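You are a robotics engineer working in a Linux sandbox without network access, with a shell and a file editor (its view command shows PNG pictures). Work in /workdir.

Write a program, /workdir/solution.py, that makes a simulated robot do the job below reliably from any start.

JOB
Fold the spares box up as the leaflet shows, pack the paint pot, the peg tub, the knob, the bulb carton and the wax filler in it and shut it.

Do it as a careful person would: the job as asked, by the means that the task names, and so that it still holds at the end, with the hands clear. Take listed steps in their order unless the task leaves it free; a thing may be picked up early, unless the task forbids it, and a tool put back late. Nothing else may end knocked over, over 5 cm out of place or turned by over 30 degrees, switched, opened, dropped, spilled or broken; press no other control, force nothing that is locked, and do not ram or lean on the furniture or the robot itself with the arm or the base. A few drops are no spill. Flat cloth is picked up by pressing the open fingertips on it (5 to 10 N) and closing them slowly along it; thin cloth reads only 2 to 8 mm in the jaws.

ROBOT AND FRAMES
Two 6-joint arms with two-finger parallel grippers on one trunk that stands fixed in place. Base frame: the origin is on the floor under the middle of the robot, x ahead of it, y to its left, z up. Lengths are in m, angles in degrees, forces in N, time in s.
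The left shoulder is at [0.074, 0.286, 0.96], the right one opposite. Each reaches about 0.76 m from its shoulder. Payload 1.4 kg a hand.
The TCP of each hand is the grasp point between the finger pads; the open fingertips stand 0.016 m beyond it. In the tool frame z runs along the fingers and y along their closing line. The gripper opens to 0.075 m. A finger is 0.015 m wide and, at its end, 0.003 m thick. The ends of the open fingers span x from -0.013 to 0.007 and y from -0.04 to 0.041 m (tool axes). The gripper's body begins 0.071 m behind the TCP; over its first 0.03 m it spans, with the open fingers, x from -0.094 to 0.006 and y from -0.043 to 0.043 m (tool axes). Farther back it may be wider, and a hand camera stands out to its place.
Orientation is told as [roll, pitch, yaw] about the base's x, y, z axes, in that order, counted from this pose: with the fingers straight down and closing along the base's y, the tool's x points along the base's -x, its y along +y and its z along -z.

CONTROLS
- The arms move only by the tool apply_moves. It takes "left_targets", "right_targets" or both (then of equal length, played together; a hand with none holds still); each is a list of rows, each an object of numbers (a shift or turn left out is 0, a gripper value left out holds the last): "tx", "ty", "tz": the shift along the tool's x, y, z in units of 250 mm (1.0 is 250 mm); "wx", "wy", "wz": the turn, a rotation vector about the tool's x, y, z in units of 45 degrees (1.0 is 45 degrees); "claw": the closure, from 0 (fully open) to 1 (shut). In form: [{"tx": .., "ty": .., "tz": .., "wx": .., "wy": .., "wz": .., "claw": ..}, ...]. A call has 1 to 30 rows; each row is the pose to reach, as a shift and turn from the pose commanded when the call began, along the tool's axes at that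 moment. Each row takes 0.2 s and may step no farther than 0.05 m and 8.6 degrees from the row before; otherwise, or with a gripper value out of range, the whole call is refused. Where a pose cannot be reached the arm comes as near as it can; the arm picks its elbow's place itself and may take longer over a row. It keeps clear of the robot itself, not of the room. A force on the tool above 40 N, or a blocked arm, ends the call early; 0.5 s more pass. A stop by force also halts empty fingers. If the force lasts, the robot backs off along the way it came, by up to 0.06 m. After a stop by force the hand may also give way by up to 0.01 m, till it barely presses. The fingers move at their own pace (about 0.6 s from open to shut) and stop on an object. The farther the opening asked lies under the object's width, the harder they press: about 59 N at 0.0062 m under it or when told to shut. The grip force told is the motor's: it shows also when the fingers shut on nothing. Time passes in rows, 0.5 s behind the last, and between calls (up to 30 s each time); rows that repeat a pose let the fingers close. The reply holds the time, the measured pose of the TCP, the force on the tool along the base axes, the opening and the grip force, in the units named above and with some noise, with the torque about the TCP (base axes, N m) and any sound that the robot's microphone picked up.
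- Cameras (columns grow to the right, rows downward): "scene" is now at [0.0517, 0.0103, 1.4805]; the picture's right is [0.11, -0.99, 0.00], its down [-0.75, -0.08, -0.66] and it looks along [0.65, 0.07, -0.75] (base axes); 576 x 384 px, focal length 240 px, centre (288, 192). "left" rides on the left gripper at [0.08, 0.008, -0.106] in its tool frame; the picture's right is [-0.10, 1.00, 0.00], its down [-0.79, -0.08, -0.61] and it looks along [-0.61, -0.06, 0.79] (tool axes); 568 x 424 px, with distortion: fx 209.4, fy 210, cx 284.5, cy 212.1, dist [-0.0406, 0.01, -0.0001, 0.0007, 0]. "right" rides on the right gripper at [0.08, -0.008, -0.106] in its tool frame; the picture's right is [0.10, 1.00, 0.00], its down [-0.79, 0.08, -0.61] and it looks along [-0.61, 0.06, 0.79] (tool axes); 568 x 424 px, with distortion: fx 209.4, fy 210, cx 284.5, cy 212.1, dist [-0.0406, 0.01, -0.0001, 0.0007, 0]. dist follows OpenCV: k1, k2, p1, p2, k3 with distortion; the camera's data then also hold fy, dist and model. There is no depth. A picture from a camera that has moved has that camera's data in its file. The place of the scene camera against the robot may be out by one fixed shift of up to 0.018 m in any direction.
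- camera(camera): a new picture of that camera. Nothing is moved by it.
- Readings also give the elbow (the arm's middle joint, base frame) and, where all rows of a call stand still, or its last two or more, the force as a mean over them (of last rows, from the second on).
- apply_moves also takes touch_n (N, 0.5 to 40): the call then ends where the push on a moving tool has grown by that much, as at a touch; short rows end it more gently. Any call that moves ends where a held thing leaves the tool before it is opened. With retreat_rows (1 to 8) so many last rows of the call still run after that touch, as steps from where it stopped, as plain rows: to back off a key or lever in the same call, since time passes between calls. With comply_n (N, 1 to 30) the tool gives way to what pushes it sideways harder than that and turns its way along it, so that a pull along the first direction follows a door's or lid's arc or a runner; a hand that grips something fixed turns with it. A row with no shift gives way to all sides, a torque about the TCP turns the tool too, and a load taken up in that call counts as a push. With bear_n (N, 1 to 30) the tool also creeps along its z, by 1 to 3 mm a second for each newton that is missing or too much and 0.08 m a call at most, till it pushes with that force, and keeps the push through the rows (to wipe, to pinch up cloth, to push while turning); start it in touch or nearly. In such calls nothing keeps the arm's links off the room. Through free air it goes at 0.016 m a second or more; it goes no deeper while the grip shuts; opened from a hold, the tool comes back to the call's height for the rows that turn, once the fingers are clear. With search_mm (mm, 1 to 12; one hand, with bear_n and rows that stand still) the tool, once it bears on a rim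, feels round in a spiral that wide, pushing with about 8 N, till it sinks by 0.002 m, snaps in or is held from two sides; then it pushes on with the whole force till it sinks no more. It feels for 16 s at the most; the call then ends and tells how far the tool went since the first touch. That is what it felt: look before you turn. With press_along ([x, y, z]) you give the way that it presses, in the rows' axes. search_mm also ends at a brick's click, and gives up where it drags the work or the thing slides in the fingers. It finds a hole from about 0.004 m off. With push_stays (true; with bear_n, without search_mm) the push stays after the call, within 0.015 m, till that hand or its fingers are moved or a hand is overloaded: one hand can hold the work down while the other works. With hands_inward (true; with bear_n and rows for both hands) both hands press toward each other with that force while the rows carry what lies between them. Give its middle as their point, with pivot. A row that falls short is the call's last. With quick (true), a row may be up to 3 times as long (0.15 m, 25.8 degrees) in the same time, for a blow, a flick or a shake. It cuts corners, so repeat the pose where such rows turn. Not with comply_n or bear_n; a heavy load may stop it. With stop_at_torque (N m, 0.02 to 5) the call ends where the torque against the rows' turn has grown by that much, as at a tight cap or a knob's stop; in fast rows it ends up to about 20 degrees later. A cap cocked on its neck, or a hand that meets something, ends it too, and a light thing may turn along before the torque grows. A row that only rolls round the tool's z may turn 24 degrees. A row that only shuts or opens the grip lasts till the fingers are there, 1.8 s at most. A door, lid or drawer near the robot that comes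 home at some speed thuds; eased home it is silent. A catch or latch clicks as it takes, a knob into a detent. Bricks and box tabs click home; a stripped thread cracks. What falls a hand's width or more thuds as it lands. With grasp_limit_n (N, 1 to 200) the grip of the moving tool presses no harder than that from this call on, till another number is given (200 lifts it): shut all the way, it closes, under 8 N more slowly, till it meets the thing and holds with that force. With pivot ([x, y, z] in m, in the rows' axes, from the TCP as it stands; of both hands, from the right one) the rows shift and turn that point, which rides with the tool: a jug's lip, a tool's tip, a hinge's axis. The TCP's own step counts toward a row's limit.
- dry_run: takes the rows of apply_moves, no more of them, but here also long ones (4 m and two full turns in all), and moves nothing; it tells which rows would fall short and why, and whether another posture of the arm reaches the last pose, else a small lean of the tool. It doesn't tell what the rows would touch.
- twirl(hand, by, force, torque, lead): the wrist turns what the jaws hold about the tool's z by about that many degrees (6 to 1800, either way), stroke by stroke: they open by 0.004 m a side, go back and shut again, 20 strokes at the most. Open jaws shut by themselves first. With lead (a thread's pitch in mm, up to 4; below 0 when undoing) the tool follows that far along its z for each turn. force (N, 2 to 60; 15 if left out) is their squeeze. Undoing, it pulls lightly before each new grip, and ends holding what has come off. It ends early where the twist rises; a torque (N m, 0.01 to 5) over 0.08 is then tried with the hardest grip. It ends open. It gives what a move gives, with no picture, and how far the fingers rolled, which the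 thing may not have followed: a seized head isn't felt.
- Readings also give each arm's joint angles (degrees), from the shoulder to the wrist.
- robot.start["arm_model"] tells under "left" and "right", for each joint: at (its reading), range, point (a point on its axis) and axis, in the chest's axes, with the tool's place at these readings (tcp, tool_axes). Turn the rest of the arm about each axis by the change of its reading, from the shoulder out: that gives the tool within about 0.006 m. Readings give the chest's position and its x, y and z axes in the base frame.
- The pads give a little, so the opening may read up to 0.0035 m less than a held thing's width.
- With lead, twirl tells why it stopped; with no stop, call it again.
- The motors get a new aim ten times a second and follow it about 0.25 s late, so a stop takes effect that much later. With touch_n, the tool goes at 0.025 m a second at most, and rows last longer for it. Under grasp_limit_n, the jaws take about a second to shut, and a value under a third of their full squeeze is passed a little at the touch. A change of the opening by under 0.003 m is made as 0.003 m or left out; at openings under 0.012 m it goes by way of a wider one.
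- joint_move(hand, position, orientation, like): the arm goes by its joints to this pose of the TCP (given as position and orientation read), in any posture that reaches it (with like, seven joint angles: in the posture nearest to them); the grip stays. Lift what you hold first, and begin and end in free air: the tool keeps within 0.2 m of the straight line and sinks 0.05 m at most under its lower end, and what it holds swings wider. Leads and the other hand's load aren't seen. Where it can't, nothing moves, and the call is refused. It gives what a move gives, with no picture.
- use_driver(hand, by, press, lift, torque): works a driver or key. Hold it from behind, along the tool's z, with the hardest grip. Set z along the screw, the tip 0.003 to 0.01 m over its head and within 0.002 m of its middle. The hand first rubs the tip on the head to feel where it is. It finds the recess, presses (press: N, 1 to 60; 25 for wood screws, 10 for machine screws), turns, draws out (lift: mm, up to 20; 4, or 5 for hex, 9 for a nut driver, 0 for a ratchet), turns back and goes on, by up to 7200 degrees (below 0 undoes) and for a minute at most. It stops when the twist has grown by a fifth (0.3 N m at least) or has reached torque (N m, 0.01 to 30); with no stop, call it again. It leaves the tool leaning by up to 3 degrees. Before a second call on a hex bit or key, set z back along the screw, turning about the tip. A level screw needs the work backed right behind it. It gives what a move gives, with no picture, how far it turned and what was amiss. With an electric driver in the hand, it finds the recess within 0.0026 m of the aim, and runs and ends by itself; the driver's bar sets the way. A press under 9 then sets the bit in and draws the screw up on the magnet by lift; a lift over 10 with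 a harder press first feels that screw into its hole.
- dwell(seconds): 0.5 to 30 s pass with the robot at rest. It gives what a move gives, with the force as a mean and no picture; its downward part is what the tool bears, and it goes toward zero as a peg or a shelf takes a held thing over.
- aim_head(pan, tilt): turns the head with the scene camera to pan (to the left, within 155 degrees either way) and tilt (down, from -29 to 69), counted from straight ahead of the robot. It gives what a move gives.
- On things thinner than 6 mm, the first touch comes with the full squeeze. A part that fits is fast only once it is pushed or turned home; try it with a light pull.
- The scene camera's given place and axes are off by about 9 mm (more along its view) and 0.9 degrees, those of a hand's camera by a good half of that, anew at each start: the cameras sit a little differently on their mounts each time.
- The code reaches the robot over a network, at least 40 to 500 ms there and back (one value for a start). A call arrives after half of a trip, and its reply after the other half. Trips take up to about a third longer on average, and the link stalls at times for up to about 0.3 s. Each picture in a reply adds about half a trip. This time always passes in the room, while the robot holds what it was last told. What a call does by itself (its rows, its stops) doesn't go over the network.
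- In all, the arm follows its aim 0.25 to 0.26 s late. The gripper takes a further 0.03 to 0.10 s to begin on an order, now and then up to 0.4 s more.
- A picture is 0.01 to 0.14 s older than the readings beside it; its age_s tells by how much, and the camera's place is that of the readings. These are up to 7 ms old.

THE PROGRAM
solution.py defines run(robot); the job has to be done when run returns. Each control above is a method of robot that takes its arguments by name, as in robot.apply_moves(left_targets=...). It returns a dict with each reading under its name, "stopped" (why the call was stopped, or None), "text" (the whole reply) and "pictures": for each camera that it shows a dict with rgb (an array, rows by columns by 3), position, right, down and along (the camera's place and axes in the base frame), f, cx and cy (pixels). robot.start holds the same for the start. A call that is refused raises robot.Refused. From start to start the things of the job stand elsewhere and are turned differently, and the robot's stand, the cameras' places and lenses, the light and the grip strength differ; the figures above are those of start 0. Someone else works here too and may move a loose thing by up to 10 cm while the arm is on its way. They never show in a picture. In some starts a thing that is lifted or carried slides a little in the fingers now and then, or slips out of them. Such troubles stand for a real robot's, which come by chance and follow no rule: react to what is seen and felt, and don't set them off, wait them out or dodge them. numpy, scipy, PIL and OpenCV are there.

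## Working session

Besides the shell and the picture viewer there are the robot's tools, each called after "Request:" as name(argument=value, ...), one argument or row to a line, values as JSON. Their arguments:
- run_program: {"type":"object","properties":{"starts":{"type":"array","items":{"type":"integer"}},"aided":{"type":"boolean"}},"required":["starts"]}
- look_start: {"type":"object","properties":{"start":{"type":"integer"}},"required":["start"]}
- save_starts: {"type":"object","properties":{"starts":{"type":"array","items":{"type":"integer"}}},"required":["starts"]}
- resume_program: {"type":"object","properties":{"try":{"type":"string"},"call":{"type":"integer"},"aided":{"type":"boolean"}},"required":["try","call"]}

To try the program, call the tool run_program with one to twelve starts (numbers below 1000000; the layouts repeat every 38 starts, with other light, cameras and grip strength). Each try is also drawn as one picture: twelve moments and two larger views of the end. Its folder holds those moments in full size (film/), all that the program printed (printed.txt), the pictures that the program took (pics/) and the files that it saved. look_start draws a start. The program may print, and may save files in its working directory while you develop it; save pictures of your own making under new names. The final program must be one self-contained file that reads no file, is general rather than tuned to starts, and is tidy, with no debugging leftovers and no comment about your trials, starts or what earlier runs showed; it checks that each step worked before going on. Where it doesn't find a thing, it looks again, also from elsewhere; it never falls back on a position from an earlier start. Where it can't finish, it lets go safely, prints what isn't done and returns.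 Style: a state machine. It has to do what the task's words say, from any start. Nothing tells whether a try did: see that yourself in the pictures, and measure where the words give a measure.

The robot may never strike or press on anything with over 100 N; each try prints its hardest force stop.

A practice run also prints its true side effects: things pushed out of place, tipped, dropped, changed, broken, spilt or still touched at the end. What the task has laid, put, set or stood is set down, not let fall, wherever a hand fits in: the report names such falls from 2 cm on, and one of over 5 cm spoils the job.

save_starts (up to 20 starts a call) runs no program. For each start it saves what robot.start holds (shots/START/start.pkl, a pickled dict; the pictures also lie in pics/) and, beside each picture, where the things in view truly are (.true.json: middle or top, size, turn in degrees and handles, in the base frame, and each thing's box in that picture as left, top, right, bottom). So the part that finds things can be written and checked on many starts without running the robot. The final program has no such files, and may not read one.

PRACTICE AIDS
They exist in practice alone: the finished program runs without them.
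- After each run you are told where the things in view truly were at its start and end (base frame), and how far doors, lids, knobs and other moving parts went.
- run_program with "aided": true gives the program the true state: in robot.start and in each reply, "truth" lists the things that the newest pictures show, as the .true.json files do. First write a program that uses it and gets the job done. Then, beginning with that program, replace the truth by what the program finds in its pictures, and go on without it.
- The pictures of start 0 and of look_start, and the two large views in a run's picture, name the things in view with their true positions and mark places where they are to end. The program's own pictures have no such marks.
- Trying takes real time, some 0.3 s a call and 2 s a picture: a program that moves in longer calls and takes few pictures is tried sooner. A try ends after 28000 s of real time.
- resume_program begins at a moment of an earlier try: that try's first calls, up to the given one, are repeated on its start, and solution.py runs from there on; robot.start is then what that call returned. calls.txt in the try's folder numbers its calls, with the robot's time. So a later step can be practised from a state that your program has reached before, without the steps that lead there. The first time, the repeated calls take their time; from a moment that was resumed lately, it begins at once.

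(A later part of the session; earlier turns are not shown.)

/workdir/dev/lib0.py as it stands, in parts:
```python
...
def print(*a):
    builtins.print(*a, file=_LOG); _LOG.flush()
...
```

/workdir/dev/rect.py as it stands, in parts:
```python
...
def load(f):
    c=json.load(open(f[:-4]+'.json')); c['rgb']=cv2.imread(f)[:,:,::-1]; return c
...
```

View /workdir/tmp/a.png

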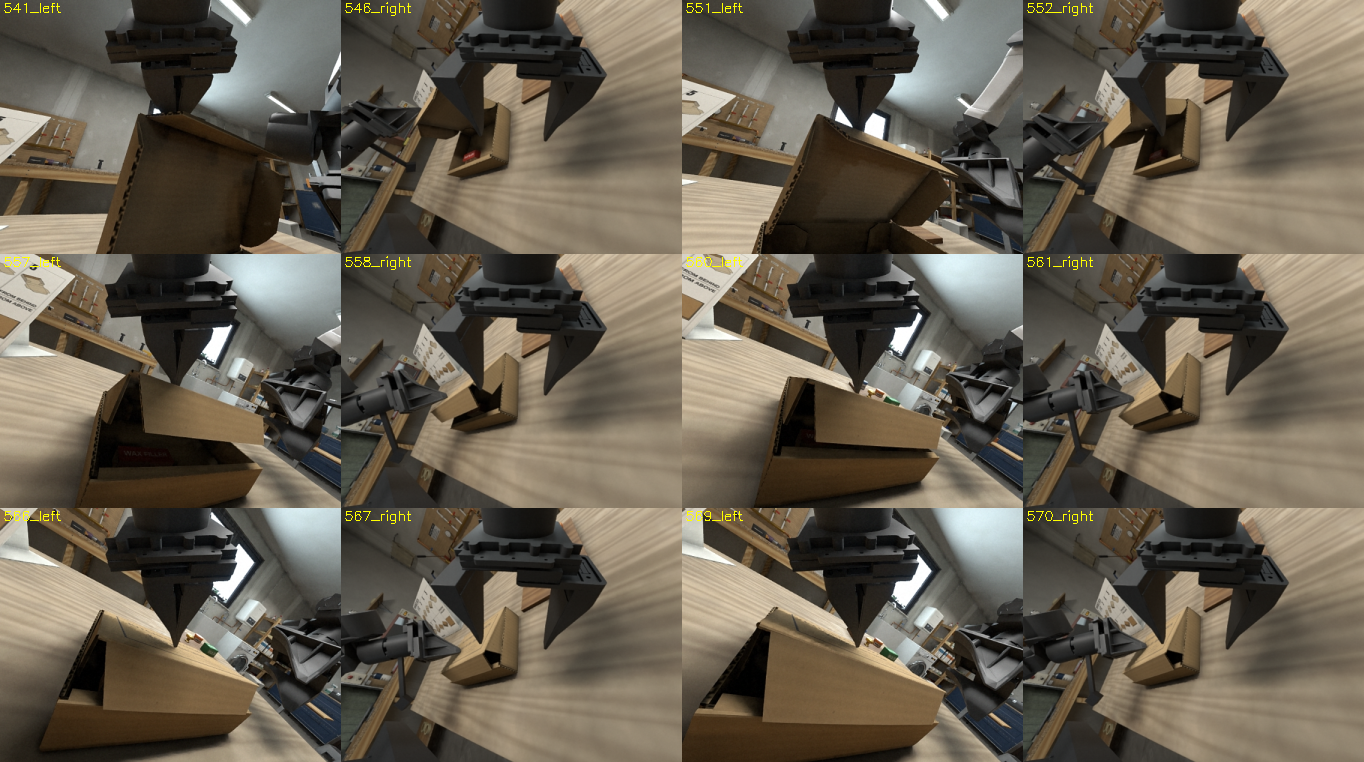

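```bash
cd /workdir && ls && ls runs | tail -15 && cat dev/lib0.py
```

```text
dev
log.txt
pics
runs
shots
solution.py
start0
tmp
035_start14
036_start14
037_start14
038_start14
039_start14
040_start14
041_start14
042_start14
043_start14
044_start14
045_start14
046_start14
047_start14
048_start14
049_start14
import numpy as np, cv2, time, pickle, json
from scipy.spatial.transform import Rotation as Rot
R0 = np.diag([-1.0, 1.0, -1.0])
np.set_printoptions(precision=4, suppress=True, linewidth=200)
HANDS = ('left', 'right')
def rpy(r, p, y):
    return Rot.from_euler('xyz', [r, p, y], degrees=True).as_matrix() @ R0
def to_rpy(R):
    return Rot.from_matrix(R @ R0).as_euler('xyz', degrees=True)
def rot(axis, deg):
    a = np.array(axis, float); return Rot.from_rotvec(a / np.linalg.norm(a) * np.radians(deg)).as_matrix()
LIM = np.array([[-148, 173], [-88, 118], [2, 175], [-88, 88], [2, 178], [-118, 118]], float)
def ik(h, p, R):
    sg = 1 if h == 'left' else -1
    W = np.array(p) - 0.1663 * R[:, 2] - 0.044 * R[:, 0] - np.array([0.06, 0.3 * sg, 0.96])
    az = np.arctan2(W[1], W[0]); e = np.array([np.cos(az), np.sin(az), 0]); n = np.array([-e[1], e[0], 0])
    z = R[:, 2]
    pit = np.arctan2(-z[2], z @ e)
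    lat = np.arcsin(np.clip(z @ n, -1, 1))
    u = e * np.cos(pit) - np.array([0, 0, 1]) * np.sin(pit)
    r, hh = W @ e - 0.02 - 0.074 * np.cos(pit), W[2] + 0.074 * np.sin(pit)
    a, b = 0.264, np.hypot(0.245, 0.06); d = np.hypot(r, hh)
    c = (a * a + d * d - b * b) / (2 * a * d); g = (a * a + b * b - d * d) / (2 * a * b)
    if abs(c) > 1 or abs(g) > 1: return None
    q2 = np.pi / 2 - np.arctan2(hh, r) - np.arccos(c)
    q3 = np.pi / 2 + np.arctan2(0.06, 0.245) - np.arccos(g)
    q4 = pit - q2 - q3
    up = np.cross(u, n); x0 = -up; y0 = np.cross(z, x0)
    roll = np.arctan2(R[:, 0] @ y0, R[:, 0] @ x0)
    return np.degrees([-sg * az, q2, q3 + np.pi / 2, q4, np.pi / 2 + sg * lat, -sg * roll])
def margin(h, p, R):
    q = ik(h, p, R)
    return -99 if q is None else min((q - LIM[:, 0]).min(), (LIM[:, 1] - q).min(), q[2] - 16, 1000*bodyd(h,p,R))
HP=np.array([[0.08,0,-0.106]]+[[x,y,z] for x in(-.094,.006) for y in(-.043,.043) for z in(-.071,-.101)]+[[-.044,0,-.13],[-.044,0,-.2],[0,.04,.016],[0,-.04,.016]])
HR=np.array([.012]+[0]*8+[.015,.015,0,0])+0.012
def bodyd(h,p,R):
    X=p+HP@R.T
    d=np.hypot(np.maximum(X[:,0]-.177,0),np.maximum(X[:,2]-.875,0))
    d2=np.hypot(np.maximum(np.hypot(X[:,0]-.06,np.abs(X[:,1])-.3)-.075,0),np.maximum(X[:,2]-.99,0))
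    return (np.minimum(d,d2)-HR).min()
class Bot:
    def __init__(s, robot):
        s.r = robot; s.strict=True; s.last = robot.start
        s.cmd = {h: s.pose(h) for h in HANDS}
    def pose(s, h):
        return np.array(s.last[h + '_position']), rpy(*s.last[h + '_orientation'])
    def sync(s, h):
        s.cmd[h] = s.pose(h)
    def play(s, paths, step=0.03, quiet=False, **kw):
        """paths: {hand: [(p, R, claw)]} of equal length"""
        cur = {h: s.cmd[h] for h in paths}; dense = {h: [] for h in paths}
        for k in range(len(next(iter(paths.values())))):
            n = 1
            for h in paths:
                p, R = paths[h][k][:2]
                n = max(n, int(np.ceil(np.linalg.norm(p - cur[h][0]) / step - 1e-6)), int(np.ceil(np.degrees(Rot.from_matrix(cur[h][1].T @ R).magnitude()) / 8)))
            for h in paths:
                p, R, c = paths[h][k]; p = np.array(p, float); p0, Rc = cur[h]; w = Rot.from_matrix(Rc.T @ R).as_rotvec()
                for i in range(1, n + 1):
                    dense[h].append((p0 + (p - p0) * i / n, Rc @ Rot.from_rotvec(w * i / n).as_matrix(), c))
                cur[h] = (p, R)
        for h in paths:
            m = min(margin(h, p, R) for p, R, c in dense[h])
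            if m < 0:
                print('UNREACHABLE', h, m, [(p, to_rpy(R), ik(h, p, R)) for p, R, c in dense[h] if margin(h, p, R) < 0][0]); raise RuntimeError('unreachable')
        N = len(next(iter(dense.values())))
        for a in range(0, N, 30):
            args = {}
            for h in paths:
                p0, Rc = s.cmd[h]; rows = []
                for p, R, c in dense[h][a:a + 30]:
                    row = dict(zip(('tx', 'ty', 'tz', 'wx', 'wy', 'wz'), map(float, np.r_[Rc.T @ (p - p0) / .25, Rot.from_matrix(Rc.T @ R).as_rotvec(degrees=True) / 45])))
                    if c is not None: row['claw'] = float(c)
                    rows.append(row)
                args[h + '_targets'] = rows
            s.last = s.r.apply_moves(**args, **kw)
            odd=[l for l in s.last.get('text','').split('\n') if l and not l.startswith(('left_','right_','chest','head','t:','left joints','right joints','stopped in','stops so far','force stops'))]
            if odd and not s.last['stopped']:
                print('   ODD',odd)
                if any('reach' in l or 'meet' in l or 'short' in l for l in odd) and s.strict: raise SystemExit
            for h in paths:
                s.cmd[h] = dense[h][a:a + 30][-1][:2]
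                if s.last['stopped']: s.sync(h)
            if s.last['stopped']:
                if 'held thing' in s.last['stopped'] and getattr(s,'lax',0):
                    print('   (left)'); s.lax-=1; return s.play({h:paths[h][-1:] for h in paths},step,quiet,**kw)
                if 'touch_n' not in kw: print('   STOP',s.last['stopped'],state(s.last)); raise SystemExit
                break
        if not quiet:
            for h in paths:
                p, R = s.pose(h)
                print('%.0f' % s.last['t'], h[0], (p * 1000).round().astype(int), 'lag', ((s.cmd[h][0] - p) * 1000).round().astype(int), Rot.from_matrix(s.cmd[h][1] @ R.T).as_rotvec(degrees=True).round().astype(int), 'F', np.round(s.last[h + '_contact_force']).astype(int), 'g%.1f' % (1000 * s.last[h + '_finger_gap']), (s.last['stopped'] or '')[11:50], *([state(s.last)] if 'truth' in s.last else []))
        return s.last
    def go(s, h, p, R=None, claw=None, **kw):
        return s.play({h: [(np.array(p, float), s.cmd[h][1] if R is None else R, claw)]}, **kw)
SHORT={'left side':'LS','right side':'RS','left front ear':'LFE','right front ear':'RFE','left back ear':'LBE','right back ear':'RBE','front wall':'FW','wall top':'WT','inner wall':'IW','back wall':'BW','lid':'LID','lid flap':'TUCK','left lid wing':'LW','right lid wing':'RW'}
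def tr(r):
    return {t['name']: t for t in r['truth']}
_B=[None]
def state(r):
    d = tr(r); b = d.get('spares box', {}); k = (b.get('centre'), b.get('yaw'), b.get('tilt')); out = ''
    if b and k != _B[0]: _B[0] = k; out = str(k) + ' '
    return out + ' '.join('%s=%.0f' % (SHORT.get(n[11:], n[11:]), t['now']) for n, t in sorted(d.items()) if 'now' in t and abs(t['now']) > 0.5)
def ang(r, k):
    return next((t['now'] for n, t in tr(r).items() if SHORT.get(n[11:]) == k), None)
def show(r, tag=''):
    print('   T', tag, state(r))
class Frame:
    def __init__(s, r):
        b = tr(r)['spares box']; s.a = b['yaw'] + 90; s.c = np.array([b['centre'][0], b['centre'][1], 0.74]); s.R = rot([0, 0, 1], s.a)
    def p(s, x, y, z): return s.c + s.R @ np.array([x, y, z])
    def o(s, r, p, y): return s.R @ rpy(r, p, y)
def tip(p, R, y=0.0):
    return p - R @ np.array([0, y, 0.016])
import builtins
_LOG=open('log.txt','w')
def print(*a):
    builtins.print(*a, file=_LOG); _LOG.flush()
def extra(r):
    t=[l for l in r['text'].split('\n') if not l.startswith(('left_','right_','chest','head','t:','left joints','right joints','stopped in'))]
    if t: print('   X',t)
def hold(b,F,h,x,y,n,R,z0=0.10):
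    b.go(h, tip(F.p(x,y,z0),R), R, claw=1,quiet=True)
    b.go(h, tip(F.p(x,y,0.02),R), R,quiet=True)
    b.go(h, tip(F.p(x,y,-0.02),R), step=0.004,touch_n=4,quiet=True)
    return b.play({h:[(*b.cmd[h],None)]*8},bear_n=n,push_stays=True)
EX,EY,EZ=np.eye(3)
HZ=0.0014
# name: parent, point on hinge, axis
TREE={'LS':(None,(0,.1065),EX),'RS':(None,(0,-.1065),-EX),'LFE':('LS',(-.0731,0),EY),'RFE':('RS',(-.0731,0),EY),'LBE':('LS',(.0731,0),-EY),'RBE':('RS',(.0731,0),-EY),
'FW':(None,(-.0766,0),EY),'WT':('FW',(-.1236,0),EY),'IW':('WT',(-.1304,0),EY),'BW':(None,(.0766,0),-EY),'LID':('BW',(.1237,0),-EY),'TUCK':('LID',(.267,0),-EY),'LW':('LID',(0,.1018),EX),'RW':('LID',(0,-.1018),-EX)}
def panel(n,A):
    if n is None: return np.eye(3),np.zeros(3)
    par,pt,ax=TREE[n]; R,t=panel(par,A); Q=rot(ax,A.get(n,0)); c=np.array([*pt,HZ])
    return R@Q, t+R@(c-Q@c)
def grip(F,n,A,x,y,Rflat,side=0.0):
    """TCP pose with tip centre at flat point (x,y) of panel n; Rflat = tool axes when the blank lies flat"""
    R,t=panel(n,A); Q=F.R@R@Rflat
    return tip(F.p(*(R@np.array([x,y,HZ])+t)),Q,side),Q
def moved(F,R=np.eye(3),about=(0,0,0),shift=(0,0,0)):
    import copy
    G=copy.copy(F); a=np.array(about,float); G.c=F.c+F.R@(a-R@a+np.array(shift)); G.R=F.R@R; return G
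def claw(g): return float(np.clip(1-g/0.075,0,1))
def tipat(b,F,h,y=0.0):
    p,R=b.pose(h); return F.R.T@(p+R@np.array([0,y,0.016])-F.c)
def angles(r):
    return {SHORT.get(n[11:],n[11:]):t['now'] for n,t in tr(r).items() if 'now' in t}
class Fr(Frame):
    def __init__(s,x,y,a): s.a=a; s.c=np.array([x,y,.74]); s.R=rot(EZ,a)
SG={'left':1,'right':-1}
def wall(F,h,a,x=0.0,beta=-25,r=0.02):
    g=SG[h]; n='LS' if g>0 else 'RS'
    return grip(F,n,{n:a},x,g*(0.1065+r),rot(EX,-90*g)@rpy(0,beta,0))
def ear(F,h,front,e,a=88,beta=0,d=0.022):
    g=SG[h]; s='LS' if g>0 else 'RS'; n=s[0]+('FE' if front else 'BE'); k=-1 if front else 1
    return grip(F,n,{s:a,n:e},k*(0.0731+d),g*0.130,rot(EX,-90*g)@rpy(0,beta,180 if front else 0))
def seq(b,h,poses,c=None,**k): return b.play({h:[(p,R,c) for p,R in poses]},**k)
def up(pose,d): return pose[0]-pose[1][:,2]*d,pose[1]
def hi(pose,d): return pose[0]+EZ*d,pose[1]
def span(a,b,st=8): return np.linspace(a,b,int(np.ceil(abs(b-a)/st))+1)
import itertools
def best(fn,**grid):
    out=[]
    for v in itertools.product(*grid.values()):
        k=dict(zip(grid,v)); out.append((min(margin(h,*P) for h,P in fn(**k)),k))
    out.sort(key=lambda o:-o[0]); return out
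def unpin(b,h,d=0.10):
    b.sync(h); b.go(h,b.cmd[h][0]+EZ*(d+0.02),quiet=True); b.sync(h)
def take_side(b,F,h,beta=-20,x=0.0):
    g=SG[h]; R=wall(F,h,42,beta=beta)[1]; y=-0.015*np.sign(R[2,1]); off=0
    def at(Y,z): return tip(F.p(x,g*Y,z)+off,R,y),R
    seq(b,h,[at(0.175,0.06),at(0.175,0.018)],claw(0.03),quiet=True); seq(b,h,[at(0.175,-0.02)],step=0.004,touch_n=4,quiet=True)
    off=EZ*(b.cmd[h][0]-at(0.175,0)[0])[2]; print('off',off)
    seq(b,h,[at(0.138,-0.001),at(0.130,0.022),at(0.122,0.04),at(0.112,0.02)],step=0.008)
    P=wall(F,h,45,x,beta); return seq(b,h,[(P[0]+off*0.5,P[1])],1)
def regrip(b,h):
    P=b.cmd[h]; seq(b,h,[P],0.75,quiet=True); return seq(b,h,[P],1)
def do_ear(b,F,h,front,top=140):
    e0=45; a=76
    def fn(beta): return [(h,P) for P in [hi(ear(F,h,front,e0,a,beta),0.055)]+[ear(F,h,front,e,a,beta) for e in (e0,90,top)]]
    m,k=best(fn,beta=[0,-10,10,-20,20])[0]; print(m,k); beta=k['beta']
    E=lambda e:ear(F,h,front,e,a,beta)
    P=(E(0)[0],E(e0)[1])
    seq(b,h,[hi(b.cmd[h],0.02),hi(P,0.055),up(P,0.04),P],0.05,quiet=True); seq(b,h,[(E(15)[0],P[1])],1)
    seq(b,h,[E(e) for e in span(e0,top)]); b.r.dwell(seconds=6)
    seq(b,h,[E(e) for e in span(130,85)],quiet=True)
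    P=b.cmd[h]; seq(b,h,[P],0.7,quiet=True); seq(b,h,[up(P,0.05)])
def fwall(F,y=-0.03,z=0.022,pit=0,k=-90):
    R=F.o(0,pit,0)@rot(EZ,k); return tip(F.p(-0.0735,y,z),R),R
def flap(F,n,a,beta=-25,r=0.018,x=None):
    if n=='TUCK': return grip(F,n,{n:a},0.267+r,x or 0,rot(EZ,-90)@rot(EX,-90)@rpy(0,beta,0))
    g=1 if n=='LW' else -1
    return grip(F,n,{n:a},x or 0.21,g*(0.1018+r),rot(EX,-90*g)@rpy(0,beta,0))
def nose(F,a): return moved(F,rot(EY,-a),(-0.078,0,0))
def wedge(b,F,h,n,holder,HP,beta=-20):
    """lower finger under the raised flap n, holder lowers to pose HP, take"""
    R=flap(F,n,42,beta)[1]; g=0.06; y=-g/2*np.sign(R[2,1]); off=0
    def at(u,z):
        p,Q=flap(F,n,0,beta,r=u); return tip(p+Q[:,2]*0.016+EZ*(z-HZ)+off,R,y),R
    seq(b,h,[at(0.07,0.06),at(0.07,0.018)],claw(g),quiet=True); seq(b,h,[at(0.07,-0.02)],step=0.004,touch_n=4,quiet=True)
    off=EZ*(b.cmd[h][0]-at(0.07,0)[0])[2]; print('off',off)
    seq(b,h,[at(0.018,0.002)],step=0.01); b.r.camera(camera=h)
    seq(b,holder,[HP])
    g=0.03; y=-g/2*np.sign(R[2,1])
    seq(b,h,[at(0.014,0.02),at(0.006,0.02)],claw(g),step=0.008)
    P=flap(F,n,45,beta); return seq(b,h,[(P[0]+off*0.5,P[1])],1)
def twist(b,F,h,n,top=145,beta=-20):
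    seq(b,h,[flap(F,n,a,beta) for a in span(45,top)]); b.r.dwell(seconds=6); show(b.r.camera(camera='scene'))
    seq(b,h,[flap(F,n,a,beta) for a in span(top-10,90)])
def rod(F,bw,lid,X=0.22,Y=0.075,off=0.0,beta=-20,lean=48):
    Rp,t=panel('LID',{'BW':bw,'LID':lid}); R=F.R@rot(EX,-lean)@rpy(0,beta,0)
    return tip(F.p(*(Rp@np.array([X,Y,-off])+t)),R),R
def exact(b,h,P,c=None,n=2,**k):
    seq(b,h,[P],c,quiet=True,**k)
    for i in range(n):
        e=P[0]-b.pose(h)[0]; seq(b,h,[(b.cmd[h][0]+np.clip(e,-.01,.01),P[1])],c,quiet=i<n-1)
def hook(F,bw,lid,pit,Y=-0.02,back=0.0,over=0.025):
    Rp,t=panel('LID',{'BW':bw,'LID':lid}); R=F.o(0,-pit,0); ridge=F.p(*(Rp@np.array([0.267,Y,0])+t+EX*back))
    Rl=F.R@Rp
    if 180-bw-lid>90-pit: p=ridge+R[:,2]*over-R[:,0]*0.007
    else: p=ridge-Rl[:,0]*over-R[:,0]*0.004
    return tip(p,R),R
def hook(F,bw,lid,pit,lean=40,Y=0.04,back=0.0,over=0.028):
    Rp,t=panel('LID',{'BW':bw,'LID':lid}); R=F.R@rot(EY,-pit)@rot(EX,-lean)@R0; ridge=F.p(*(Rp@np.array([0.267,Y,0])+t+EX*back))
    Rl=F.R@Rp; d=F.R@rot(EY,-pit)@-EZ
    if 180-bw-lid>90-pit: p=ridge+d*over-R[:,0]*0.007
    else: p=ridge-Rl[:,0]*over-R[:,0]*0.004
    return tip(p,R),R
```

```bash
cd /workdir && cat runs/049_start14/solution.py | sed -n '/^def run/,$p'; dev/lg 049; ls runs/049_start14 runs/049_start14/pics runs/049_start14/film; tail -32 runs/049_start14/calls.txt | cut -c1-150
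```

```text
def run(robot):
    b = Bot(robot); b.lax=5
    cam=lambda c: robot.camera(camera=c)
    L,Rr='left','right'
    G=Fr(0.388,-0.008,8)
    R=G.R@rot(EX,45)@rpy(0,0,0)@rot(EZ,-90); P=tip(G.p(-0.0735,-0.04,0.022),R),R
    seq(b,Rr,[hi(P,0.07),P],0.55,grasp_limit_n=200); seq(b,Rr,[P],1); G=Frame(cam('scene'))
    A=rod(G,35,5,0.21,0.16,0.025,-20); seq(b,L,[hi(A,0.04),A,rod(G,35,5,0.21,0.075,0.025,-20)],1)
    seq(b,L,[rod(G,a,5,0.21,0.075,0.012,-15) for a in (50,65,80,88)],step=0.01)
    seq(b,L,[rod(G,88,8,0.245,0.05,0.012,-15),hook(G,88,10,25),hook(G,90,12,50,35),hook(G,90,22,70,35)],step=0.01); cam(L); show(cam('scene'))
    P=b.cmd[Rr]; seq(b,Rr,[P],0.6); seq(b,Rr,[(G.p(-0.08,-0.10,0.075),R),(G.p(-0.09,-0.2,0.1),R),(np.array([0.33,-0.24,0.84]),G.o(45,0,0))],0.6); seq(b,Rr,[b.cmd[Rr]],0); show(cam(Rr))
    for a,pit in ((35,70),(50,60),(62,45),(70,35),(76,30),(82,25),(90,20),(98,20)):
        seq(b,L,[hook(G,90,a,pit,35,0.04-0.04*a/98)],step=0.01); cam(L); show(cam(Rr))
776 r [324 -70 780] lag [-2  1 -7] [0 0 0] F [-1  0  2] g33.8  ([0.388, -0.008, 0.741], -82.0, 0) BW=35 LBE=84 RBE=84 RW=83
778 r [328 -67 782] lag [-6 -2 -8] [-1  2 -1] F [-3  0  4] g8.9  ([0.395, -0.007, 0.743], -84.0, 1) BW=35 LBE=84 RBE=84 RW=83
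781 l [578 108 818] lag [ 0 -9 -4] [-1  0  0] F [-4  3  1] g0.0  ([0.397, -0.009, 0.742], -84.0, 0) LBE=84 LW=84 LID=6 TUCK=84 RBE=84
784 l [471  98 882] lag [ -2 -10   3] [-2  0 -1] F [ 2  2 -1] g0.0  ([0.397, -0.009, 0.743], -84.0, 1) LBE=89 LW=84 LID=12 TUCK=84
788 l [433  47 935] lag [ -2  -1 -12] [1 2 0] F [ 3 -2  0] g0.0  ([0.398, -0.01, 0.744], -85.0, 1) LW=84 LID=18 TUCK=84 RBE=90 RW=83
   T  LW=84 LID=18 TUCK=84 RBE=90 RW=83
789 r [328 -70 781] lag [-5  1 -8] [-1  1  0] F [0 0 0] g29.7  ([0.398, -0.011, 0.741], -84.0, 0) LW=84 LID=16 TUCK=84 RBE=90 RW=83
794 r [ 329 -241  844] lag [ 1  1 -4] [0 0 0] F [ 2 -1  0] g29.7  ([0.396, -0.011, 0.741], -84.0, 0) BW=90 LBE=90 LW=84 LID=16 TUCK=84 RW=83
795 r [ 330 -241  844] lag [ 1  1 -4] [0 0 0] F [ 0  0 -1] g75.1  BW=90 LBE=90 LW=84 LID=16 TUCK=84 RW=83
   T  BW=90 LBE=90 LW=84 LID=16 TUCK=84 RW=83
796 l [411  30 932] lag [ -8  -1 -24] [ 2  4 -1] F [1 0 3] g0.0  ([0.387, -0.027, 0.741], -84.0, 0) BW=90 LBE=90 LW=84 LID=20 TUCK=84 RW=83
   T  BW=90 LBE=90 LW=84 LID=20 TUCK=84 RW=83
798 l [385  14 913] lag [ -9   6 -33] [4 5 0] F [-1  2  3] g0.0  ([0.394, -0.04, 0.741], -86.0, 0) LBE=90 LW=84 LID=36 TUCK=84 RW=83
   T  LBE=90 LW=84 LID=36 TUCK=84 RW=83
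799 l [367  10 873] lag [ -5   3 -17] [1 3 0] F [0 0 0] g0.0  ([0.394, -0.04, 0.741], -85.0, 0) LW=86 LID=54 TUCK=84 RW=86
   T  LW=86 LID=54 TUCK=84 RW=86
800 l [364   6 858] lag [ -6   3 -16] [1 3 0] F [-2  0  2] g0.0  ([0.393, -0.04, 0.741], -85.0, 0) LBE=90 LW=87 LID=62 TUCK=84 RW=87
   T  LW=87 LID=62 TUCK=84 RW=87
802 l [360   3 846] lag [ -5   4 -15] [1 3 0] F [-1  0  1] g0.0  LW=87 LID=69 TUCK=84 RW=87
   T  LW=87 LID=69 TUCK=84 RW=87
803 l [360  -2 835] lag [ -5   6 -16] [2 3 0] F [-1  2  3] g0.0  LBE=90 LW=87 LID=75 TUCK=80
   T  LBE=90 LW=87 LID=75 TUCK=79
804 l [369 -13 831] lag [-14  14 -28] [4 5 0] F [0 2 3] g0.0  BW=90 LW=87 LID=75 TUCK=79
   T  BW=90 LW=87 LID=75 TUCK=79
805 l [380 -21 828] lag [-24  19 -40] [6 7 0] F [0 1 6] g0.0  BW=90 LW=87 LID=75 TUCK=79
   T  BW=90 LW=87 LID=75 TUCK=79
runs/049_start14:
calls.txt
film
film.png
log.txt
pics
printed.txt
solution.py

runs/049_start14/film:
00_774s.png
01_774s.png
02_778s.png
03_778s.png
04_778s.png
05_778s.png
06_788s.png
07_788s.png
08_788s.png
09_788s.png
10_805s.png
11_805s.png

runs/049_start14/pics:
534_right.json
534_right.png
537_scene.json
537_scene.png
541_left.json
541_left.png
542_scene.json
542_scene.png
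546_right.json
546_right.png
548_left.json
548_left.png
549_right.json
549_right.png
551_left.json
551_left.png
552_right.json
552_right.png
554_left.json
554_left.png
555_right.json
555_right.png
557_left.json
557_left.png
558_right.json
558_right.png
560_left.json
560_left.png
561_right.json
561_right.png
563_left.json
563_left.png
564_right.json
564_right.png
566_left.json
566_left.png
567_right.json
567_right.png
569_left.json
569_left.png
570_right.json
570_right.png
465 784.5 s apply_moves
466 788.1 s apply_moves
467 788.1 s camera
468 788.2 s camera
469 789.2 s apply_moves
470 793.6 s apply_moves
471 794.8 s apply_moves
472 794.8 s camera
473 796.2 s apply_moves
474 796.3 s camera
475 796.4 s camera
476 797.8 s apply_moves
477 797.8 s camera
478 797.9 s camera
479 799.1 s apply_moves
480 799.2 s camera
481 799.3 s camera
482 800.3 s apply_moves
483 800.4 s camera
484 800.5 s camera
485 801.5 s apply_moves
486 801.6 s camera
487 801.7 s camera
488 802.7 s apply_moves
489 802.7 s camera
490 802.8 s camera
491 803.9 s apply_moves
492 804.0 s camera
493 804.1 s camera
494 805.1 s apply_moves
495 805.2 s camera
496 805.2 s camera
```

View /workdir/start0/pics/000_scene.png

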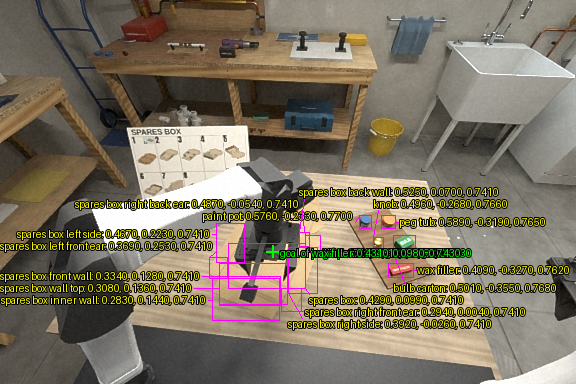

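```bash
cd /workdir && python3 dev/mont.py runs/049_start14/pics/{561_right,564_right,570_right,560_left}.png -c 2 -s 1.3; cat dev/mont.py | head -30; python3 - <<'E'
import json
d=json.load(open('shots/14/pics/000_scene.true.json')) if False else None
import glob
f=glob.glob('shots/14/**/*scene*.true.json',recursive=True);print(f)
print(json.dumps(json.load(open(f[0])))[:3500])
E
```

```text
import sys, cv2, numpy as np
def mont(files,out,cols=3,scale=1.0,flip=True,crop=None):
    ims=[]
    for f in files:
        a=cv2.imread(f)
        if flip and 'scene' not in f and 'film' not in f: a=a[::-1,::-1]
        if crop and (('scene' in f)==(len(crop)>4)): a=a[crop[1]:crop[3],crop[0]:crop[2]]
        a=cv2.resize(a,None,fx=scale,fy=scale,interpolation=cv2.INTER_CUBIC if scale>1 else cv2.INTER_AREA)
        cv2.putText(a,f.split('/')[-1][:-4],(3,12),cv2.FONT_HERSHEY_SIMPLEX,0.45,(0,255,255),1)
        ims.append(a)
    H=max(i.shape[0] for i in ims);W=max(i.shape[1] for i in ims)
    rows=(len(ims)+cols-1)//cols
    M=np.zeros((H*rows,W*cols,3),np.uint8)
    for k,i in enumerate(ims): M[k//cols*H:k//cols*H+i.shape[0],k%cols*W:k%cols*W+i.shape[1]]=i
    cv2.imwrite(out,M)
if __name__=='__main__':
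    import argparse
    ap=argparse.ArgumentParser();ap.add_argument('files',nargs='+');ap.add_argument('-o',default='/workdir/tmp/a.png');ap.add_argument('-c',type=int,default=3);ap.add_argument('-s',type=float,default=1);ap.add_argument('-k',default=None)
    a=ap.parse_args();mont(a.files,a.o,a.c,a.s,crop=a.k and list(map(int,a.k.split(','))))
['shots/14/pics/000_scene.true.json']
{"time_s": 0.0, "things": [{"name": "spares box", "centre": [0.395, 0.037, 0.741], "size": [0.213, 0.153, 0.003], "yaw": -74.0, "tilt": 0, "foot_top_z": [0.74, 0.743], "box": [205, 231, 276, 303]}, {"name": "paint pot", "centre": [0.708, -0.201, 0.77], "size": [0.036, 0.036, 0.036], "yaw": -90.0, "tilt": 0, "foot_top_z": [0.752, 0.788], "box": [271, 171, 280, 182]}, {"name": "spares box inside", "top": [0.396, 0.037, 0.743], "size": [0.186, 0.116], "yaw": -74.0}, {"name": "peg tub", "centre": [0.686, -0.285, 0.765], "size": [0.042, 0.042, 0.027], "yaw": -90.0, "tilt": 0, "foot_top_z": [0.752, 0.779], "box": [291, 171, 300, 182]}, {"name": "knob", "centre": [0.621, -0.201, 0.766], "size": [0.03, 0.03, 0.028], "yaw": -90.0, "tilt": 0, "foot_top_z": [0.752, 0.78], "box": [278, 187, 286, 196]}, {"name": "bulb carton", "centre": [0.591, -0.283, 0.768], "size": [0.052, 0.034, 0.032], "yaw": -82.0, "tilt": 0, "foot_top_z": [0.752, 0.784], "box": [296, 184, 311, 199]}, {"name": "wax filler", "centre": [0.518, -0.221, 0.762], "size": [0.068, 0.022, 0.02], "yaw": -95.0, "tilt": 0, "foot_top_z": [0.752, 0.772], "box": [286, 205, 305, 215]}, {"name": "spares box wall top", "centre": [0.272, 0.002, 0.741], "moves": "turns", "axis": [-0.28, 0.96, 0.0], "pivot": [0.276, 0.003, 0.741], "now": -0.0, "shut_open": [90.0, 0.0], "box": [226, 274, 284, 318]}, {"name": "spares box front wall", "centre": [0.298, 0.009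, 0.741], "moves": "turns", "axis": [-0.28, 0.96, 0.0], "pivot": [0.321, 0.016, 0.741], "now": -0.0, "shut_open": [90.0, 0.0], "box": [218, 263, 285, 317]}, {"name": "spares box inner wall", "centre": [0.247, -0.006, 0.741], "handles": [[0.233, -0.01, 0.741]], "moves": "turns", "axis": [-0.28, 0.96, 0.0], "pivot": [0.269, 0.001, 0.741], "now": 0.0, "shut_open": [90.0, 0.0], "box": [227, 276, 292, 332]}, {"name": "spares box left front ear", "centre": [0.26, 0.133, 0.741], "handles": [[0.241, 0.118, 0.741]], "moves": "turns", "axis": [-0.28, 0.96, 0.0], "pivot": [0.288, 0.142, 0.741], "now": -0.0, "shut_open": [90.0, 0.0], "box": [203, 303, 225, 328]}, {"name": "spares box right front ear", "centre": [0.332, -0.116, 0.741], "handles": [[0.309, -0.119, 0.741]], "moves": "turns", "axis": [-0.28, 0.96, 0.0], "pivot": [0.361, -0.109, 0.741], "now": -0.0, "shut_open": [90.0, 0.0], "box": [277, 254, 294, 275]}, {"name": "spares box left side", "centre": [0.358, 0.162, 0.741], "moves": "turns", "axis": [0.96, 0.28, 0.0], "pivot": [0.365, 0.139, 0.741], "now": 0.0, "shut_open": [90.0, 0.0], "box": [186, 264, 217, 311]}, {"name": "spares box right side", "centre": [0.431, -0.088, 0.741], "moves": "turns", "axis": [-0.96, -0.28, 0.0], "pivot": [0.424, -0.065, 0.741], "now": 0.0, "shut_open": [90.0, 0.0], "box": [254, 225, 286, 262]}, {"name": "spares box back wall", "centre": [0.491, 0.065, 0.741], "moves": "turns", "axis": [0.28, -0.96, 0.0], "pivot": [0.468, 0.058, 0.741], "now": -0.0, "shut_open": [90.0, 0.0]}, {"name": "spares box left back ear", "centre": [0.454, 0.189, 0.741], "handles": [[0.476, 0.186, 0.741]], "moves": "turns", "axis": [0.28, -0.96, 0.0], "pivot": [0.429, 0.183, 0.741], "now": 0.0, "shut_open": [90.0, 0.0], "box": [182, 252, 198, 271]}]}
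```

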